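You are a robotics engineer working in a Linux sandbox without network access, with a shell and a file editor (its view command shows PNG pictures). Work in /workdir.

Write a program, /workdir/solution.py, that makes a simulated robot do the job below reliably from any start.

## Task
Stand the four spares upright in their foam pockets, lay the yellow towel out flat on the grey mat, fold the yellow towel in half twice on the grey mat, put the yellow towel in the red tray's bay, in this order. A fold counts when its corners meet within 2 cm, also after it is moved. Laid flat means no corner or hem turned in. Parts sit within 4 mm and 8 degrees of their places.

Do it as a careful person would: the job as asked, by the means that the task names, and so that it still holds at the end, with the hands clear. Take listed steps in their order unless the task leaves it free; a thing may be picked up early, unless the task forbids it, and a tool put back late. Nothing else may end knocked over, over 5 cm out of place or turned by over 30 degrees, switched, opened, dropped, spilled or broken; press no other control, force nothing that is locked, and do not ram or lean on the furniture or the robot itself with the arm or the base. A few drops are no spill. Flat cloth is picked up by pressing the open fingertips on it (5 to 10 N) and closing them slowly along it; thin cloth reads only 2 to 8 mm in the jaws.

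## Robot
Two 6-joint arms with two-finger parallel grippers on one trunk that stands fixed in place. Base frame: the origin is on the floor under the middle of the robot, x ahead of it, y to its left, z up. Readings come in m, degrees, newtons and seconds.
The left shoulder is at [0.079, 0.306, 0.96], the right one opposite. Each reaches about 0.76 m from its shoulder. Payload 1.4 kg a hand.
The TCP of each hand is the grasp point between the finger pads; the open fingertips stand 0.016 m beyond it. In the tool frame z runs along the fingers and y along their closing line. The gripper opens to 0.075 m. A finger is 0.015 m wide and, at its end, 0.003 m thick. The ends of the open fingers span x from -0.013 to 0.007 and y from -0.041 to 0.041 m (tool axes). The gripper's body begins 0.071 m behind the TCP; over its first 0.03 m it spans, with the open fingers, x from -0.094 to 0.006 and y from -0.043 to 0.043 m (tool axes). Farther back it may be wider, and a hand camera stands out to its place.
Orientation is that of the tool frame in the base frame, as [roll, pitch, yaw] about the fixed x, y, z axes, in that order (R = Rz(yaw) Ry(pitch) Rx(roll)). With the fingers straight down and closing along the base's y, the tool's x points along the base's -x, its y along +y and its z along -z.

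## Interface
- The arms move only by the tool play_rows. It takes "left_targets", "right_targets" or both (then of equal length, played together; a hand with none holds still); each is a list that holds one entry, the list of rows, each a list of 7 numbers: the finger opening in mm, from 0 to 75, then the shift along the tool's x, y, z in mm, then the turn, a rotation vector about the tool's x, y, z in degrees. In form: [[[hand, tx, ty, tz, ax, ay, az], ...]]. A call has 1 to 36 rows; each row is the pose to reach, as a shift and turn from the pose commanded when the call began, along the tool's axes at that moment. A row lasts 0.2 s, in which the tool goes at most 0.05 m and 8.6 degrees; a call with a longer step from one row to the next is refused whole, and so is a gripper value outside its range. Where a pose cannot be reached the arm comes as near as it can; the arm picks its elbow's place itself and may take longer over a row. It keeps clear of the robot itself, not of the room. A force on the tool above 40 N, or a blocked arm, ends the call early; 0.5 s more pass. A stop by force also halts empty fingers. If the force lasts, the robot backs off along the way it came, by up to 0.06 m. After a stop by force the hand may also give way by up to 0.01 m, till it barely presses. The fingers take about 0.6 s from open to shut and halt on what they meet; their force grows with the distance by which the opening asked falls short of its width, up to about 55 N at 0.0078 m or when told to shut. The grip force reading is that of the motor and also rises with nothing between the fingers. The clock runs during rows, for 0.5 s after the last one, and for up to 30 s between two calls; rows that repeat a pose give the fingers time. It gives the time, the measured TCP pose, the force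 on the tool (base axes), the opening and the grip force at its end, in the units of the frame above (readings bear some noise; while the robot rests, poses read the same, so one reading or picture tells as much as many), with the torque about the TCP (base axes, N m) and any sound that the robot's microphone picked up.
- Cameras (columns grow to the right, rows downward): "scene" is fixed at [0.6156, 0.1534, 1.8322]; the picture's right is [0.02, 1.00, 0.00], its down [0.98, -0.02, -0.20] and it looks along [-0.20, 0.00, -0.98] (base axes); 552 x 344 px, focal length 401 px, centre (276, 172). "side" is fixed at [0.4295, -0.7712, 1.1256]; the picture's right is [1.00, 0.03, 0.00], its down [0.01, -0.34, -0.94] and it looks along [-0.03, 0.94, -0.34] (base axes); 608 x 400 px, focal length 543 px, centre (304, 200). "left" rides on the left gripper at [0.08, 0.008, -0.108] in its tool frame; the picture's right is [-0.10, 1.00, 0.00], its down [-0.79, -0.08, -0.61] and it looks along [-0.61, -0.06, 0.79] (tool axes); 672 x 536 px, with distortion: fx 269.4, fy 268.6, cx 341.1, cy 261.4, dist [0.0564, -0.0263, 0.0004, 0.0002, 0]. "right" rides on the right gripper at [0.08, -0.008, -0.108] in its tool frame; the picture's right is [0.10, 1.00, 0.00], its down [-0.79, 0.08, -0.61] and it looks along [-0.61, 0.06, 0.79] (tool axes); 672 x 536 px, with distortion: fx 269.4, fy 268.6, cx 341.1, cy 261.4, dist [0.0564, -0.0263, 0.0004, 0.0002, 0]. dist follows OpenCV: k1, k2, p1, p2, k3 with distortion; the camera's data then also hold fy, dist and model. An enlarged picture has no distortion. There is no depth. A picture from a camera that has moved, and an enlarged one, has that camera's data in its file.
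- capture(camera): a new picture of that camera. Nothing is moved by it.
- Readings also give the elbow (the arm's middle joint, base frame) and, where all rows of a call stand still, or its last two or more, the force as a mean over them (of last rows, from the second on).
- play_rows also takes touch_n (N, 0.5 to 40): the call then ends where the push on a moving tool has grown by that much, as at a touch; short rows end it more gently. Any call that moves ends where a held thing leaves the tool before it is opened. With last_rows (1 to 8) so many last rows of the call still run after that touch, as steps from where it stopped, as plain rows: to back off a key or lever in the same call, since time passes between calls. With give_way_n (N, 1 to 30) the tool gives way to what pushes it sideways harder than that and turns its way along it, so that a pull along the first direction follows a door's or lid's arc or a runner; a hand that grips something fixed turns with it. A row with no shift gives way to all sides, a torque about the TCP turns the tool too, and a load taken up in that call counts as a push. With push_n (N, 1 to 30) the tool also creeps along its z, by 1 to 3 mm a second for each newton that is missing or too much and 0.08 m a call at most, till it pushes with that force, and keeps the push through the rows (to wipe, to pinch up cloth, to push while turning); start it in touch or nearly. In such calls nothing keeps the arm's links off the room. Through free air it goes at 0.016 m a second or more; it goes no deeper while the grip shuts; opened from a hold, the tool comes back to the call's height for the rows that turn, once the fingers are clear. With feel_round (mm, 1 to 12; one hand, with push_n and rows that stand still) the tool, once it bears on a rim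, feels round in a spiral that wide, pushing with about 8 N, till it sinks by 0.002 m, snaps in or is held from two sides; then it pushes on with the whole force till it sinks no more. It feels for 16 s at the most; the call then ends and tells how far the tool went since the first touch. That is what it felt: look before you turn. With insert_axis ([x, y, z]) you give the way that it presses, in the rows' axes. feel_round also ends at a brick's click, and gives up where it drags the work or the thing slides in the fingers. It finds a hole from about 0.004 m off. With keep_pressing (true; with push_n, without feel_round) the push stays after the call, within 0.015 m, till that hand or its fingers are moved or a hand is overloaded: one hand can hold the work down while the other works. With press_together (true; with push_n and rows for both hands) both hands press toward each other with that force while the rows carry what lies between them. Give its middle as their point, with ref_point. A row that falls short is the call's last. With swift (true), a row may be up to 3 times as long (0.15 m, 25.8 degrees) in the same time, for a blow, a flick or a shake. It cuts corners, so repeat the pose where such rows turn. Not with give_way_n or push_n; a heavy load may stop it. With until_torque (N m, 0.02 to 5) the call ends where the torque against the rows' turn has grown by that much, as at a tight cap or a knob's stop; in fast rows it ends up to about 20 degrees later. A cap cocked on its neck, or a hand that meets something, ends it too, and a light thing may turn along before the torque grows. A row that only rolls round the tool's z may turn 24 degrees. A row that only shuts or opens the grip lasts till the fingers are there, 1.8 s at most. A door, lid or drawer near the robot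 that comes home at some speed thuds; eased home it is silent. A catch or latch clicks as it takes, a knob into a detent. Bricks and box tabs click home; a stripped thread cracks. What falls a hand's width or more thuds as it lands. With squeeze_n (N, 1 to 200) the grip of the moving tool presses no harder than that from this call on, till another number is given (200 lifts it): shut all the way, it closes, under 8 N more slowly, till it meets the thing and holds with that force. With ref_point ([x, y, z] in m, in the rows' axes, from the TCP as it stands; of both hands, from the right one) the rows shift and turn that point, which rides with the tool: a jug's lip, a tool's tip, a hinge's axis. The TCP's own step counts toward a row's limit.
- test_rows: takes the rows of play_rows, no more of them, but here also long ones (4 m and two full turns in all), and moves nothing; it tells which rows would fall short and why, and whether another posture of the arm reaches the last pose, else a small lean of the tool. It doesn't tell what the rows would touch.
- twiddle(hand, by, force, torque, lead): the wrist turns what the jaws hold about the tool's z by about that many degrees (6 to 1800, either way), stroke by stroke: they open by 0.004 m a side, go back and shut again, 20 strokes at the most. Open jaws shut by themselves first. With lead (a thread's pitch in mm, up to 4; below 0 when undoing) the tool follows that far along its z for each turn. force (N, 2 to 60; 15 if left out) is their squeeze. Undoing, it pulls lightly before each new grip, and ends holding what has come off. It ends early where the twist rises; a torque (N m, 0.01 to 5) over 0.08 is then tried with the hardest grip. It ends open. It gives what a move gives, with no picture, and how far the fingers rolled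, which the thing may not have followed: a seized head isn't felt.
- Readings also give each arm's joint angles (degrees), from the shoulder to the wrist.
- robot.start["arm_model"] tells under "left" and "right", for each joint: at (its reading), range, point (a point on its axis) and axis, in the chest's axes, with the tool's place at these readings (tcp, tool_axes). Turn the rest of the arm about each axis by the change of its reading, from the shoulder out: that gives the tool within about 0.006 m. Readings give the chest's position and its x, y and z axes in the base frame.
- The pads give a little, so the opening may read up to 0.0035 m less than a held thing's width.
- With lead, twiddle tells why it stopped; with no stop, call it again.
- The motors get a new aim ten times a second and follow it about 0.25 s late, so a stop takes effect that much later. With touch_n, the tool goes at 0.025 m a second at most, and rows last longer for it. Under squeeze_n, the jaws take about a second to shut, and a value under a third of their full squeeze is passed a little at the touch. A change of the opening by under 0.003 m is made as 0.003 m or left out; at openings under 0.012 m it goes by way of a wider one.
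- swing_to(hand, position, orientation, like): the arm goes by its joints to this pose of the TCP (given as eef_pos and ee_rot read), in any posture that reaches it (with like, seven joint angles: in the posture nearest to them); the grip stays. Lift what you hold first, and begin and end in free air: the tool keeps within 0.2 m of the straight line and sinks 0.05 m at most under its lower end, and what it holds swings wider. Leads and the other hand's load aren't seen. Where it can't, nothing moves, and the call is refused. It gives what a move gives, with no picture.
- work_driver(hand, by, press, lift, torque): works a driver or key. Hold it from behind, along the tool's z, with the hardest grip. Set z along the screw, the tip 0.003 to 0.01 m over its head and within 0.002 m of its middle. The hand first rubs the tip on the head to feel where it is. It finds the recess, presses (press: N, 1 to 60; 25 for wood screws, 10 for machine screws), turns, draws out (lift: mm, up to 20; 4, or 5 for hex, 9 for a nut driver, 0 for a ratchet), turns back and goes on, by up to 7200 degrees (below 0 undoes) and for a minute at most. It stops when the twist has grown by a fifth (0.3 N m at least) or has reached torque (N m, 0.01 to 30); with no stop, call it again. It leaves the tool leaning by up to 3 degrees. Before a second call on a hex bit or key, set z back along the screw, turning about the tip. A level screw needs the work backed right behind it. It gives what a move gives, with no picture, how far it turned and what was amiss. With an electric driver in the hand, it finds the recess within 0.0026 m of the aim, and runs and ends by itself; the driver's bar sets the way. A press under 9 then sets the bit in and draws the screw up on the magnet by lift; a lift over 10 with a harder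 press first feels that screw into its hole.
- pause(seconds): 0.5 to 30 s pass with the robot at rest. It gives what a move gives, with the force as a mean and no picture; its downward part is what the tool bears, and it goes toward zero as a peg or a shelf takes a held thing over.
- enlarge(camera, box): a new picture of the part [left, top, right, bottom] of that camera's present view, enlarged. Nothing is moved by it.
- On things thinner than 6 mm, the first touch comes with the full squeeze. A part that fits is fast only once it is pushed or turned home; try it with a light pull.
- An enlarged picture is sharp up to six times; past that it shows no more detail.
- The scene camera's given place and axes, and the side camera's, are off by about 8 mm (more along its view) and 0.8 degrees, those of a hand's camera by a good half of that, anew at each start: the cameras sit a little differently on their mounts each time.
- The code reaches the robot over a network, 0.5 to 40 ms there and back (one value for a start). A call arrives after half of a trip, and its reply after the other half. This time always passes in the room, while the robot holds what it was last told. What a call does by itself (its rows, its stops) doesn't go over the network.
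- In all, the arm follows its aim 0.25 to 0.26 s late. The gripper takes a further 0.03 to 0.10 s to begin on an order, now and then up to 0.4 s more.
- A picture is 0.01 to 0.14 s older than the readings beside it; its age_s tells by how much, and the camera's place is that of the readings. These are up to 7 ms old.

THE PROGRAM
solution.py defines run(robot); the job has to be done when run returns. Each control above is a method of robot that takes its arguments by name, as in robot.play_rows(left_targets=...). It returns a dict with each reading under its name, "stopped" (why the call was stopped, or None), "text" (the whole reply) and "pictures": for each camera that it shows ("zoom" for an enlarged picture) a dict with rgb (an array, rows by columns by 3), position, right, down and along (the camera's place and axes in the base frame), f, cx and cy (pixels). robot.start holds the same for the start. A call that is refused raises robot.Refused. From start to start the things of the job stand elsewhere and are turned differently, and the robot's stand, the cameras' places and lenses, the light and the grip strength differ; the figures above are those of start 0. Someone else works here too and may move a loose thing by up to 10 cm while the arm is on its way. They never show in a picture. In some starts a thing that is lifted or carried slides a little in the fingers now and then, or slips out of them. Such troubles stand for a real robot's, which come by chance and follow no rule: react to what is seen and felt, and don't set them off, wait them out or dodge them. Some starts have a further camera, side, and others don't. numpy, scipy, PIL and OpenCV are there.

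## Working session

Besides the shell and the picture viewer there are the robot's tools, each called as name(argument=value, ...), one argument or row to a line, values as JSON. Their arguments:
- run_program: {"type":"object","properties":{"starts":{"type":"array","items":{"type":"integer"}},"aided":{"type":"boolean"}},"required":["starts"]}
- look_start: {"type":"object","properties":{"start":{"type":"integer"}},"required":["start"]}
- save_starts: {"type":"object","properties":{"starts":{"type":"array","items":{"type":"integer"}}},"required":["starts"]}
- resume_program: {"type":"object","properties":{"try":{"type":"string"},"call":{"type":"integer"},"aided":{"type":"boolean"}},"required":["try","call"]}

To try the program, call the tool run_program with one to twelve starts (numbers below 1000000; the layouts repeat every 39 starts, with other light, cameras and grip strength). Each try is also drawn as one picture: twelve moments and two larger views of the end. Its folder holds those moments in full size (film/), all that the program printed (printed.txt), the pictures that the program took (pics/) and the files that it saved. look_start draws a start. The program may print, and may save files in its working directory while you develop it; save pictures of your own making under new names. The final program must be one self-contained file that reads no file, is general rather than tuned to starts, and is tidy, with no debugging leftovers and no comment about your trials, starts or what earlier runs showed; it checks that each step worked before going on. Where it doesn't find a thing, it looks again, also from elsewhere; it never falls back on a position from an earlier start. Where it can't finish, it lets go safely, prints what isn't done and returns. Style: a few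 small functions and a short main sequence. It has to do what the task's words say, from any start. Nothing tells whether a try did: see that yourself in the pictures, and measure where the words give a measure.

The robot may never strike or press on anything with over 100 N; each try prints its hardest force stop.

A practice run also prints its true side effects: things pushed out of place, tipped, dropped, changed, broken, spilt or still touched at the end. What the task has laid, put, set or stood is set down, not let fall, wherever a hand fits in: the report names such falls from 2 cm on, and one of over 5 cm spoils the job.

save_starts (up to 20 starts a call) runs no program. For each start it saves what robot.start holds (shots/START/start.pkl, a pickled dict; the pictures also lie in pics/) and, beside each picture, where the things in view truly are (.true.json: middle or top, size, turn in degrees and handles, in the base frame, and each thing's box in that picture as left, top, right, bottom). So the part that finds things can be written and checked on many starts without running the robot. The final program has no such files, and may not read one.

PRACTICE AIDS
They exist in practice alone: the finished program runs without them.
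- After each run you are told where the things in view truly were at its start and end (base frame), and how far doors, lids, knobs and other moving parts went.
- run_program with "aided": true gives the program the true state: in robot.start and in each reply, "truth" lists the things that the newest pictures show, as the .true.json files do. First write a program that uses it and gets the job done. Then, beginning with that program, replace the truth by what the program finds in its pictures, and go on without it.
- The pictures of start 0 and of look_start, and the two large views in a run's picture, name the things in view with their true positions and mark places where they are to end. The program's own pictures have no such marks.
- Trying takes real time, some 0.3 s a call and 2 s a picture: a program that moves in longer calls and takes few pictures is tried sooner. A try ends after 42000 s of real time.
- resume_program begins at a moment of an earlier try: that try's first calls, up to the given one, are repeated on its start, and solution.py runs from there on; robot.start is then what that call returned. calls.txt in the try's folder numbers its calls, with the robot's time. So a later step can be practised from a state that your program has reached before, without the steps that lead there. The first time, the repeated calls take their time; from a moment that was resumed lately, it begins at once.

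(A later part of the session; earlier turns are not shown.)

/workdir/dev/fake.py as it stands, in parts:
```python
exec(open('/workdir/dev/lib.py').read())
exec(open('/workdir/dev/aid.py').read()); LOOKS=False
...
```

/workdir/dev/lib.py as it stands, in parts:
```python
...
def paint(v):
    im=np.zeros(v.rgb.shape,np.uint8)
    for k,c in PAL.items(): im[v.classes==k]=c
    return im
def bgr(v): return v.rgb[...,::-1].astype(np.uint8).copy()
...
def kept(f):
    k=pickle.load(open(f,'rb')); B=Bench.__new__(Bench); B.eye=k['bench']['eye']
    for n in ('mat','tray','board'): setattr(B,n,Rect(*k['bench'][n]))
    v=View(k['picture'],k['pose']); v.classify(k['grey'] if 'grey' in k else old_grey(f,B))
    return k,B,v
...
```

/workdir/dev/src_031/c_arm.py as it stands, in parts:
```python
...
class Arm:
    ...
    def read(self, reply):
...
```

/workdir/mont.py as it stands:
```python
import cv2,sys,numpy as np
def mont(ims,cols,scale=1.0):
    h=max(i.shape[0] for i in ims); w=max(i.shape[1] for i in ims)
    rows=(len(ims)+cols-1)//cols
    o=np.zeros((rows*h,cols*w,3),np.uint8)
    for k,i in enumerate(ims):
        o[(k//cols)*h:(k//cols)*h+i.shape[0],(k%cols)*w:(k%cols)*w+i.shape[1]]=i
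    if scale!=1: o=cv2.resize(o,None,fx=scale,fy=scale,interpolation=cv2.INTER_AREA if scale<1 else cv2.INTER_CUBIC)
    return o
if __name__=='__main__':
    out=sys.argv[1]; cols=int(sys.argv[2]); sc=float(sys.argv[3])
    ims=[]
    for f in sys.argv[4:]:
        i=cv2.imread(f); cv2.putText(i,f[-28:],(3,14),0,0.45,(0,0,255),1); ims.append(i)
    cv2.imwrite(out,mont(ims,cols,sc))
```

```bash
cd /workdir; grep -v '^   ' runs/031_start32/log.txt | cut -c1-230; cat dev/show.py
```

```text
FINGERS left [-5.3 -6.6 -4.8]
FINGERS right [-0.5  2.7 -3.2]
survey foam [-0.   0.4 -0. ] 0.92
SPARE survey crimp box t=20.1 at [0.439 0.533 0.749] tilt 89.7 seat [ 90.  746.3  -8.2] False
SPARE survey flux jar t=20.1 at [0.37  0.351 0.756] tilt 16.6 seat [ 21.8 506.4  -1.4] False
SPARE survey solder reel t=20.1 at [0.451 0.374 0.761] tilt 0.7 seat [102.8 475.7   2.6] False
SPARE survey capacitor t=20.1 at [ 0.348 -0.096  0.768] tilt 27.5 seat [ -0.8 171.    2.5] False
plan capacitor right pocket price 0.35 tries 0 pick tilt 16 place tilt 11 open 0.020 [ 0.3487 -0.2675  0.766 ] [0. 0. 1.]
SPARE approach capacitor t=32.9 at [ 0.353 -0.112  0.78 ] tilt 0.6 seat [  4.6 155.5  14.1] False
plan capacitor right pocket price 0.28 tries 0 pick tilt 1 place tilt 0 open 0.020 [ 0.3487 -0.2675  0.766 ] [0. 0. 1.]
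SPARE approach capacitor t=36.5 at [ 0.357 -0.126  0.78 ] tilt 0.2 seat [  8.2 141.4  14. ] False
plan capacitor right pocket price 0.11 tries 0 pick tilt 0 place tilt 0 open 0.020 [ 0.3487 -0.2675  0.766 ] [0. 0. 1.]
TROUBLE 45.5 the capacitor is not in the fingers
survey foam [ 0.1  0.6 -0. ] 0.92
SPARE survey crimp box t=50.0 at [0.438 0.533 0.752] tilt 90.4 seat [ 89.6 746.1  -5. ] False
SPARE survey flux jar t=50.0 at [0.37  0.351 0.757] tilt 16.6 seat [ 21.8 506.6  -0.5] False
SPARE survey solder reel t=50.0 at [0.451 0.374 0.761] tilt 0.7 seat [102.8 475.6   2.6] False
SPARE survey capacitor t=50.0 at [ 0.35  -0.25   0.783] tilt 30.6 seat [ 1.  17.6 17.5] False
plan capacitor right pocket price 0.64 tries 0 pick tilt 31 place tilt 0 open 0.020 [ 0.3487 -0.2675  0.766 ] [0. 0. 1.]
SPARE approach capacitor t=60.2 at [ 0.35  -0.266  0.76 ] tilt 0.1 seat [ 1.1  1.1 -5.7] False
plan capacitor right pocket price 0.97 tries 0 pick tilt 0 place tilt 0 open 0.020 [ 0.3487 -0.2675  0.766 ] [0. 0. 1.]
SPARE approach capacitor t=64.0 at [ 0.35  -0.272  0.768] tilt 23.4 seat [ 0.9 -4.2  2.1] False
plan capacitor right pocket price 0.46 tries 0 pick tilt 12 place tilt 11 open 0.020 [ 0.3487 -0.2675  0.766 ] [0. 0. 1.]
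TROUBLE 73.0 the capacitor is not in the fingers
survey foam [ 0.   0.7 -0. ] 0.92
SPARE survey crimp box t=78.4 at [0.439 0.533 0.749] tilt 90.0 seat [ 89.9 746.2  -8.3] False
SPARE survey flux jar t=78.4 at [0.37  0.351 0.756] tilt 16.7 seat [ 21.7 506.4  -2. ] False
SPARE survey solder reel t=78.4 at [0.451 0.374 0.762] tilt 1.0 seat [102.8 475.9   3.9] False
SPARE survey capacitor t=78.4 at [ 0.349 -0.259  0.768] tilt 30.4 seat [0.7 8.6 2.4] False
plan crimp box left lay price 0.02 tries 23 pick tilt 0 place tilt 0 open 0.020 [0.3587 0.0455 0.749 ] [-0.97 -0.26  0.  ]
SPARE approach crimp box t=88.5 at [0.442 0.535 0.75 ] tilt 88.2 seat [ 93.1 748.6  -7.5] False
plan crimp box left lay price 0.07 tries 23 pick tilt 2 place tilt 0 open 0.020 [0.3587 0.0455 0.749 ] [-0.97 -0.26  0.  ]
SPARE hold crimp box t=95.1 at [0.442 0.535 0.77 ] tilt 89.2 seat [ 93.1 748.8  12.8] False
plan crimp box left lay price 0.00 tries 23 pick tilt 2 place tilt 1 open 0.021 [0.3587 0.0455 0.7491] [-0.97 -0.26  0.  ]
SPARE hold crimp box t=104.4 at [0.36  0.045 0.765] tilt 90.9 seat [ 11.5 258.    7.6] False
SPARE released crimp box t=108.2 at [0.357 0.046 0.749] tilt 89.5 seat [  7.9 259.8  -7.8] False
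plan crimp box left stand price 0.90 tries 0 pick tilt 33 place tilt 56 open 0.020 [ 0.3437 -0.0145  0.751 ] [0. 0. 1.]
SPARE approach crimp box t=112.3 at [0.356 0.047 0.749] tilt 89.6 seat [  7.8 260.7  -7.9] False
plan crimp box left stand price 0.91 tries 0 pick tilt 33 place tilt 56 open 0.020 [ 0.3437 -0.0145  0.751 ] [0. 0. 1.]
SPARE hold crimp box t=118.2 at [0.358 0.045 0.774] tilt 89.5 seat [  9.8 259.   17. ] False
plan crimp box left stand price 0.00 tries 0 pick tilt 33 place tilt 56 open 0.021 [ 0.3437 -0.0145  0.751 ] [0. 0. 1.]
SPARE hold crimp box t=125.2 at [ 0.342 -0.009  0.767] tilt 1.8 seat [ -7.1 204.   10.4] False
SPARE released crimp box t=129.3 at [ 0.344 -0.018  0.751] tilt 0.5 seat [ -4.3 195.4  -5.9] False
plan crimp box right pocket price 0.16 tries 0 pick tilt 0 place tilt 0 open 0.020 [ 0.3487 -0.2135  0.757 ] [0. 0. 1.]
SPARE approach crimp box t=140.7 at [ 0.343 -0.017  0.751] tilt 0.4 seat [ -5.4 196.1  -5.9] False
plan crimp box right pocket price 0.16 tries 0 pick tilt 0 place tilt 0 open 0.020 [ 0.3487 -0.2135  0.757 ] [0. 0. 1.]
SPARE hold crimp box t=146.6 at [ 0.343 -0.019  0.77 ] tilt 0.3 seat [ -5.4 194.3  13. ] False
plan crimp box right pocket price 0.00 tries 0 pick tilt 1 place tilt 0 open 0.021 [ 0.3487 -0.2135  0.757 ] [0. 0. 1.]
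SPARE hold crimp box t=153.2 at [ 0.347 -0.209  0.782] tilt 8.3 seat [-1.7  4.5 25.2] False
SPARE hold crimp box t=158.3 at [ 0.348 -0.212  0.754] tilt 1.0 seat [-0.7  1.4 -2.5] False
TRIAL box ok true 0 None sq 20 dirtool -118 dirout 12 n 3 dz 1.7 off [-0.5  1.1 -2.1] tilt 1.0 yaw -0.7 slip 0.9
plan flux jar left stand price 0.39 tries 0 pick tilt 17 place tilt 0 open 0.020 [0.3587 0.0455 0.7517] [0. 0. 1.]
SPARE approach flux jar t=171.8 at [0.371 0.353 0.758] tilt 19.5 seat [ 22.1 508.1   0.7] False
plan flux jar left stand price 0.48 tries 0 pick tilt 20 place tilt 0 open 0.020 [0.3587 0.0455 0.7517] [0. 0. 1.]
SPARE hold flux jar t=178.0 at [0.371 0.353 0.779] tilt 19.1 seat [ 22.6 508.5  20.9] False
plan flux jar left stand price 0.00 tries 0 pick tilt 19 place tilt 0 open 0.021 [0.3587 0.0455 0.7517] [0. 0. 1.]
SPARE hold flux jar t=184.2 at [0.358 0.048 0.766] tilt 1.3 seat [  9.4 203.5   8.1] False
SPARE released flux jar t=188.0 at [0.359 0.048 0.752] tilt 0.9 seat [ 10.  203.3  -5.8] False
plan flux jar right pocket price 0.05 tries 0 pick tilt 1 place tilt 0 open 0.020 [ 0.3487 -0.1555  0.7577] [0. 0. 1.]
SPARE approach flux jar t=200.2 at [0.357 0.046 0.752] tilt 1.0 seat [  8.3 201.6  -5.8] False
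plan flux jar right pocket price 0.09 tries 0 pick tilt 1 place tilt 0 open 0.020 [ 0.3487 -0.1555  0.7577] [0. 0. 1.]
SPARE hold flux jar t=205.4 at [0.359 0.048 0.769] tilt 0.8 seat [ 10.3 203.5  10.9] False
plan flux jar right pocket price 0.00 tries 0 pick tilt 1 place tilt 0 open 0.021 [ 0.3487 -0.1555  0.7577] [0. 0. 1.]
SPARE hold flux jar t=209.0 at [ 0.349 -0.152  0.784] tilt 8.5 seat [ 0.5  3.4 26.1] False
SPARE hold flux jar t=213.8 at [ 0.35  -0.155  0.757] tilt 0.5 seat [ 0.9 -0.  -0.7] False
TRIAL jar ok true 0 None sq 30 dirtool 163 dirout 19 n 3 dz 3.7 off [ 0.8 -0.6 -0.7] tilt 0.3 yaw -45.6 slip 0.6
plan solder reel left stand price 0.03 tries 0 pick tilt 1 place tilt 0 open 0.020 [0.3587 0.0455 0.752 ] [0. 0. 1.]
SPARE approach solder reel t=226.7 at [0.453 0.374 0.761] tilt 1.0 seat [104.1 475.4   3.2] False
plan solder reel left stand price 0.09 tries 0 pick tilt 1 place tilt 0 open 0.020 [0.3587 0.0455 0.752 ] [0. 0. 1.]
SPARE hold solder reel t=234.6 at [0.452 0.374 0.779] tilt 0.8 seat [102.9 475.1  21.1] False
plan solder reel left stand price 0.00 tries 0 pick tilt 1 place tilt 0 open 0.021 [0.3587 0.0455 0.752 ] [0. 0. 1.]
SPARE hold solder reel t=239.2 at [0.358 0.045 0.766] tilt 0.2 seat [  9.3 146.4   8.1] False
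SPARE released solder reel t=243.1 at [0.358 0.047 0.752] tilt 0.5 seat [  9.3 148.9  -5.9] False
plan solder reel right pocket price 0.03 tries 0 pick tilt 1 place tilt 0 open 0.020 [ 0.3487 -0.1015  0.758 ] [0. 0. 1.]
SPARE approach solder reel t=254.9 at [0.357 0.046 0.752] tilt 0.4 seat [  8.4 147.1  -5.9] False
plan solder reel right pocket price 0.09 tries 0 pick tilt 0 place tilt 0 open 0.020 [ 0.3487 -0.1015  0.758 ] [0. 0. 1.]
SPARE hold solder reel t=260.3 at [0.358 0.045 0.766] tilt 0.1 seat [  9.5 146.3   8.1] False
plan solder reel right pocket price 0.00 tries 0 pick tilt 0 place tilt 0 open 0.021 [ 0.3487 -0.1015  0.758 ] [0. 0. 1.]
SPARE hold solder reel t=263.6 at [ 0.352 -0.099  0.782] tilt 8.3 seat [ 3.6  2.5 23.8] False
SPARE hold solder reel t=268.4 at [ 0.349 -0.099  0.756] tilt 0.6 seat [ 0.6  2.3 -2.4] False
TRIAL reel ok true 0 None sq 30 dirtool -151 dirout -19 n 3 dz 2.8 off [ 0.2  1.8 -1.7] tilt 0.5 yaw -59.5 slip 1.1
plan capacitor right pocket price 0.64 tries 0 pick tilt 30 place tilt 0 open 0.020 [ 0.3487 -0.2675  0.766 ] [0. 0. 1.]
SPARE approach capacitor t=275.6 at [ 0.35  -0.268  0.766] tilt 0.0 seat [ 1.8 -0.4  0. ] False
plan capacitor right pocket price 0.46 tries 0 pick tilt 0 place tilt 0 open 0.020 [ 0.3487 -0.2675  0.766 ] [0. 0. 1.]
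SPARE approach capacitor t=279.7 at [ 0.347 -0.277  0.768] tilt 25.5 seat [-2.  -9.   2.1] False
plan capacitor right pocket price 0.57 tries 0 pick tilt 14 place tilt 11 open 0.020 [ 0.3487 -0.2675  0.766 ] [0. 0. 1.]
TROUBLE 288.6 the capacitor is not in the fingers
survey foam [ 0.2  0.5 -0. ] 0.87
SPARE survey crimp box t=294.0 at [ 0.349 -0.214  0.757] tilt 0.0 seat [-0.1 -0.5  0. ] True
SPARE survey flux jar t=294.0 at [ 0.349 -0.156  0.758] tilt 0.0 seat [-0.3 -0.5  0. ] True
SPARE survey solder reel t=294.0 at [ 0.348 -0.102  0.758] tilt 0.0 seat [-0.5 -0.5  0. ] True
SPARE survey capacitor t=294.0 at [ 0.349 -0.259  0.769] tilt 30.2 seat [-0.2  8.9  2.7] False
plan capacitor right pocket price 0.73 tries 0 pick tilt 30 place tilt 0 open 0.020 [ 0.3488 -0.2675  0.766 ] [0. 0. 1.]
TROUBLE 302.4 the capacitor is not where it was seen
survey foam [ 0.2  0.4 -0. ] 0.87
SPARE survey crimp box t=307.6 at [ 0.349 -0.214  0.757] tilt 0.0 seat [-0.1 -0.4  0. ] True
SPARE survey flux jar t=307.6 at [ 0.349 -0.156  0.758] tilt 0.0 seat [-0.3 -0.4  0. ] True
SPARE survey solder reel t=307.6 at [ 0.348 -0.102  0.758] tilt 0.0 seat [-0.5 -0.4  0. ] True
SPARE survey capacitor t=307.6 at [0.308 0.452 0.76 ] tilt 90.0 seat [-40.3 719.5  -6.4] False
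plan capacitor left stand price 1.02 tries 1 pick tilt 56 place tilt 34 open 0.020 [0.3587 0.0455 0.76  ] [0. 0. 1.]
TROUBLE 319.0 the capacitor is not where it was seen
survey foam [ 0.   0.4 -0. ] 0.87
SPARE survey crimp box t=323.7 at [ 0.349 -0.214  0.757] tilt 0.0 seat [ 0.1 -0.4  0. ] True
SPARE survey flux jar t=323.7 at [ 0.349 -0.156  0.758] tilt 0.0 seat [-0.1 -0.4  0. ] True
SPARE survey solder reel t=323.7 at [ 0.348 -0.102  0.758] tilt 0.0 seat [-0.3 -0.4  0. ] True
SPARE survey capacitor t=323.7 at [0.31  0.417 0.76 ] tilt 86.4 seat [-39.  684.8  -6. ] False
plan capacitor left stand price 0.84 tries 0 pick tilt 41 place tilt 45 open 0.020 [0.3587 0.0455 0.76  ] [0. 0. 1.]
SPARE approach capacitor t=337.6 at [0.31  0.409 0.76 ] tilt 87.7 seat [-38.8 676.9  -6. ] False
plan capacitor left stand price 1.31 tries 0 pick tilt 43 place tilt 45 open 0.020 [0.3587 0.0455 0.76  ] [0. 0. 1.]
TROUBLE 342.1 the capacitor is not where it was seen
survey foam [ 0.1  0.4 -0. ] 0.86
SPARE survey crimp box t=349.8 at [ 0.349 -0.214  0.757] tilt 0.0 seat [-0.1 -0.4  0. ] True
SPARE survey flux jar t=349.8 at [ 0.349 -0.156  0.758] tilt 0.0 seat [-0.2 -0.4  0. ] True
SPARE survey solder reel t=349.8 at [ 0.348 -0.102  0.758] tilt 0.0 seat [-0.4 -0.4  0. ] True
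SPARE survey capacitor t=349.8 at [0.309 0.446 0.759] tilt 90.0 seat [-40.3 713.9  -6.6] False
plan capacitor left stand price 1.02 tries 1 pick tilt 56 place tilt 34 open 0.020 [0.3586 0.0455 0.76  ] [0. 0. 1.]
TROUBLE 362.9 the capacitor is not where it was seen
survey foam [ 0.2  0.5 -0. ] 0.87
SPARE survey crimp box t=384.5 at [ 0.349 -0.214  0.757] tilt 0.0 seat [-0.1 -0.5  0. ] True
SPARE survey flux jar t=384.5 at [ 0.348 -0.156  0.758] tilt 0.0 seat [-0.3 -0.5  0. ] True
SPARE survey solder reel t=384.5 at [ 0.348 -0.102  0.758] tilt 0.0 seat [-0.6 -0.5  0. ] True
SPARE survey capacitor t=384.5 at [0.469 0.434 0.768] tilt 5.1 seat [120.1 701.    1.7] False
RESULT False False 384.5
import sys,pickle,glob,cv2,numpy as np
sys.path[:0]=['/workdir']
from mont import mont
def show(d,ids,cols=4,size=400,out='v/a.png',gain=True):
    ims=[]
    for f in sorted(glob.glob(d+'/v*.pkl')):
        n=int(f.split('/v')[-1][:3]); tag=f.split('_')[-1][:-4]
        if n in ids or tag in ids:
            k=pickle.load(open(f,'rb')); im=k['picture']['rgb'][...,::-1].copy()
            if gain: im=np.clip(im*min(3,230/np.percentile(im,99)),0,255).astype(np.uint8)
            im=cv2.resize(im,None,fx=size/im.shape[1],fy=size/im.shape[1],interpolation=cv2.INTER_AREA)
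            cv2.putText(im,f"{d.split('start')[-1]}:{n} {tag} t={k['t']}",(3,14),0,0.45,(0,0,255),1); ims.append(im)
    return ims
if __name__=='__main__':
    cols=int(sys.argv[1]); size=int(sys.argv[2]); ims=[]
    for spec in sys.argv[3:]:
        d,ids=spec.split(':'); ids=[int(i) if i.isdigit() else i for i in ids.split(',')]
        ims+=show('runs/'+d,ids,size=size)
    cv2.imwrite('v/a.png',mont(ims,cols))
```

```bash
cd /workdir; sed -n 1,60p runs/031_start32/log.txt | cut -c1-250 | grep -v ' t=.* p=' | head -50; python dev/show.py 4 400 031_start32:7,8,9,10,11,12,13,14,15,16,17,18,19,20,21,22
```

```text
   look left 247 d [14.3 19.9 -3.1] [ 1.4  1.5 -1.1] sd [0.7 0.6 0.4]
   view 1 left
   look right 243 d [16.6 -5.3 -4.4] [-3.1  2.5  0.1] sd [0.8 0.4 0.5]
   view 2 right
   look left 97 d [ 2.2 -0.2 -0.7] [-0.3  0.   0.3] sd [2.  1.8 0.8]
   view 3 left
   look right 162 d [3.9 0.5 1.7] [0.  0.2 0. ] sd [0.7 0.4 0.7]
   view 4 right
   look left 151 d [ 0.  -0.4  0.2] [ 0.2  0.1 -0.2] sd [0.8 1.  0.4]
   view 5 left
   look right 141 d [-0.3  5.   1.5] [-0.2  0.1  0.5] sd [0.5 0.4 0.6]
   view 6 right
FINGERS left [-5.3 -6.6 -4.8]
FINGERS right [-0.5  2.7 -3.2]
   view 7 zoom
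   view 8 zoom
survey foam [-0.   0.4 -0. ] 0.92
   view 9 zoom
   view 10 zoom
   find crimp box [0.4409 0.5327 0.7496] [(1, 1.34), (8, 0.96), (8, 0.92), (90, 1.85), (90, 1.84), (90, 1.65), (90, 1.67), (179, 1.56)]
   view 11 zoom
   view 12 zoom
   find flux jar [0.3702 0.3475 0.761 ] [(0, 1.31), (17, 1.62), (17, 1.68), (90, -0.01), (90, -0.76), (67, 0.17), (114, -0.7), (180, -0.57)]
   view 13 zoom
   view 14 zoom
   find solder reel [0.45   0.3752 0.7613] [(1, 1.66), (1, 1.6), (9, 1.48), (90, 0.6), (118, 0.72)]
   view 15 zoom
   view 16 zoom
   find capacitor [0.3096 0.4604 0.7595] [(0, 0.08), (36, 0.39), (38, 0.24), (90, 0.56), (90, 0.38), (87, 0.7), (94, 0.25), (180, 0.34)]
   view 17 zoom
   find capacitor [0.3097 0.4037 0.7595] [(0, 0.08), (32, 0.36), (54, 0.43), (90, 0.61), (90, 0.42), (101, 0.72), (78, 0.51), (180, -0.0)]
   view 18 zoom
   find capacitor [0.3096 0.4425 0.7595] [(0, -0.06), (26, 0.39), (36, 0.26), (90, 0.68), (90, 0.44), (82, 0.63), (99, 0.11), (180, 0.03)]
   view 19 zoom
   find capacitor [ 0.3459 -0.1444  0.7655] [(0, 0.69), (18, 0.72), (17, 0.77), (90, 0.6), (90, 0.18), (75, 0.65), (106, -0.14), (180, -0.36)]
   view 20 zoom
   find capacitor [ 0.3617 -0.1822  0.7795] [(0, 0.64), (26, 0.87), (26, 0.78), (90, 0.43), (90, 0.02), (74, 0.72), (108, -0.05), (180, -0.4)]
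   view 21 zoom
   view 22 zoom
   find capacitor [0.3737 0.3407 0.7505] [(0, 0.45), (40, 0.91), (44, 1.12), (90, 0.97), (90, 1.07), (93, 0.85), (92, 0.96), (180, 0.84)]
   view 23 zoom
   find capacitor [ 0.3499 -0.0868  0.7795] [(0, 0.71), (14, 0.76), (29, 0.97), (90, 0.53), (90, 0.07), (58, 0.64), (123, -0.19), (180, -0.47)]
   view 24 zoom
   view 25 zoom
   find capacitor [ 0.3476 -0.0943  0.7655] [(1, 0.7), (28, 0.99), (16, 0.91), (90, 0.47), (90, 0.23), (80, 0.45), (103, -0.04), (180, -0.34)]
   view 26 zoom
   find capacitor [ 0.3477 -0.2355  0.7795] [(0, 0.68), (21, 0.85), (25, 0.86), (90, 0.48), (90, 0.12), (69, 0.61), (110, -0.09), (180, -0.38)]
SPARE survey crimp box t=20.1 at [0.439 0.533 0.749] tilt 89.7 seat [ 90.  746.3  -8.2] False
SPARE survey flux jar t=20.1 at [0.37  0.351 0.756] tilt 16.6 seat [ 21.8 506.4  -1.4] False
SPARE survey solder reel t=20.1 at [0.451 0.374 0.761] tilt 0.7 seat [102.8 475.7   2.6] False
```

View /workdir/v/a.png

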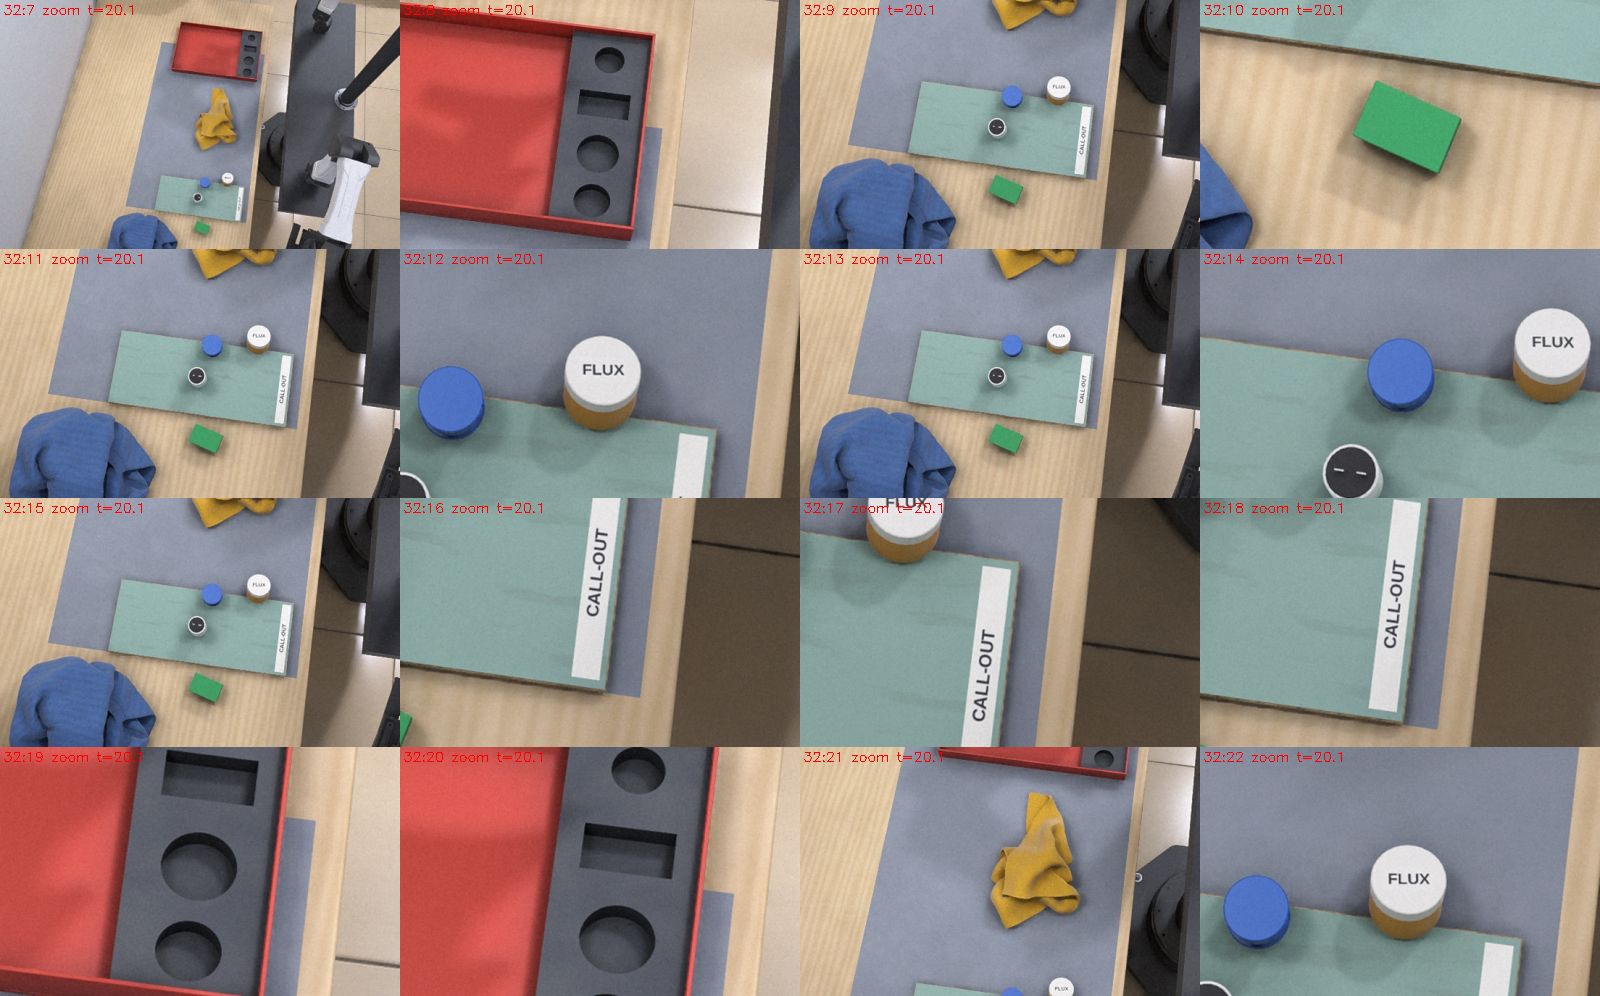

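```bash
cd /workdir; grep -n 'view\|survey foam\|find' runs/031_start36/log.txt | sed -n '/survey foam/,$p' | awk 'NR>0' | grep -n -B3 -A6 'survey foam' | sed -n 10,45p | cut -c1-220; cat > dev/cls.py <<'EOF'
exec(open('/workdir/dev/lib.py').read())
cols,size=int(sys.argv[1]),int(sys.argv[2]); ims=[]
for spec in sys.argv[3:]:
    d,ids=spec.split(':')
    for n in ids.split(','):
        k,B,v=kept(glob.glob(f'/workdir/runs/{d}/v{int(n):03d}_*.pkl')[0])
        for im in (bgr(v),paint(v)):
            im=cv2.resize(im,None,fx=size/im.shape[1],fy=size/im.shape[1],interpolation=cv2.INTER_AREA); cv2.putText(im,f"{d[-2:]}:{n}",(3,14),0,0.5,(0,0,255),1); ims.append(im)
        print(d,n,'grey',v.grey)
cv2.imwrite('/workdir/v/a.png',mont(ims,cols))
EOF
```

```text
119-346:   view 97 zoom
120-347:   view 98 zoom
121:348:survey foam [-1.4  0.   0. ] 0.61
122-349:   view 99 zoom
123-350:   find flux jar [ 0.3286 -0.1679  0.7576] [(1, 0.96), (12, 0.69), (13, 0.62), (90, -0.42), (90, -0.6), (69, -0.3), (111, -0.6), (180, -0.74)]
124-351:   view 100 zoom
125-352:   view 101 zoom
126-353:   find flux jar [0.7362 0.2499 0.752 ] [(0, 0.95), (2, 0.88), (1, 0.88), (90, -0.44), (90, -0.55), (55, -0.34), (125, -1.24), (180, -1.28)]
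127-354:   view 102 zoom
--
153-403:   view 119 near
154-411:   view 120 zoom
155-412:   view 121 zoom
156:413:survey foam [-1.4  0.   0. ] 0.61
157-414:   view 122 zoom
158-415:   find flux jar [ 0.329  -0.1658  0.7577] [(0, 0.72), (13, 0.59), (12, 0.63), (90, -0.56), (90, -0.7), (59, -0.11), (115, -0.89), (180, -0.77)]
159-416:   view 123 zoom
160-417:   view 124 zoom
161-418:   find flux jar [0.7362 0.2499 0.752 ] [(0, 0.95), (2, 0.88), (1, 0.88), (90, -0.44), (90, -0.55), (55, -0.36), (125, -1.24), (180, -1.28)]
162-419:   view 125 zoom
--
184-448:   find flux jar [0.7399 0.2453 0.752 ] [(0, -0.21), (0, -0.16), (48, -0.59), (55, -0.59), (90, -0.04), (90, -0.35), (114, -0.11), (67, -0.94), (180, 0.01)]
185-451:   view 138 zoom
186-452:   view 139 zoom
187:453:survey foam [-1.4  0.   0. ] 0.6
188-454:   view 140 zoom
189-455:   view 141 zoom
190-456:   find flux jar [0.7366 0.2485 0.752 ] [(0, 0.95), (2, 0.88), (2, 0.88), (90, -0.46), (90, -0.55), (57, -0.38), (125, -1.24), (180, -1.23)]
191-457:   view 142 zoom
192-458:   find flux jar [0.7366 0.2131 0.752 ] [(0, 0.98), (3, 0.88), (3, 0.88), (90, -0.45), (90, -0.55), (52, -0.3), (125, -1.24), (180, -1.28)]
193-459:   view 143 zoom
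--
213-486:   find flux jar [0.45   0.0122 0.8195] [(90, -0.6), (0, 0.04), (41, 0.34), (44, 0.36), (90, 0.83), (90, -0.31), (112, 0.83), (66, -0.37), (180, 0.83)]
214-489:   view 155 zoom
215-490:   view 156 zoom
216:491:survey foam [-1.4  0.   0. ] 0.6
```

```bash
cd /workdir; python dev/cls.py 4 420 031_start36:98,99,101,122 031_start32:9,14,20,7
```

```text
031_start36 98 grey [0.0092 0.0114 5.3246]
031_start36 99 grey [0.0092 0.0114 5.3246]
031_start36 101 grey [0.0092 0.0114 5.3246]
031_start36 122 grey [0.0092 0.0114 5.3246]
031_start32 9 grey [-0.0406  0.0994  5.0172]
031_start32 14 grey [-0.0406  0.0994  5.0172]
031_start32 20 grey [-0.0406  0.0994  5.0172]
031_start32 7 grey [-0.0406  0.0994  5.0172]
```

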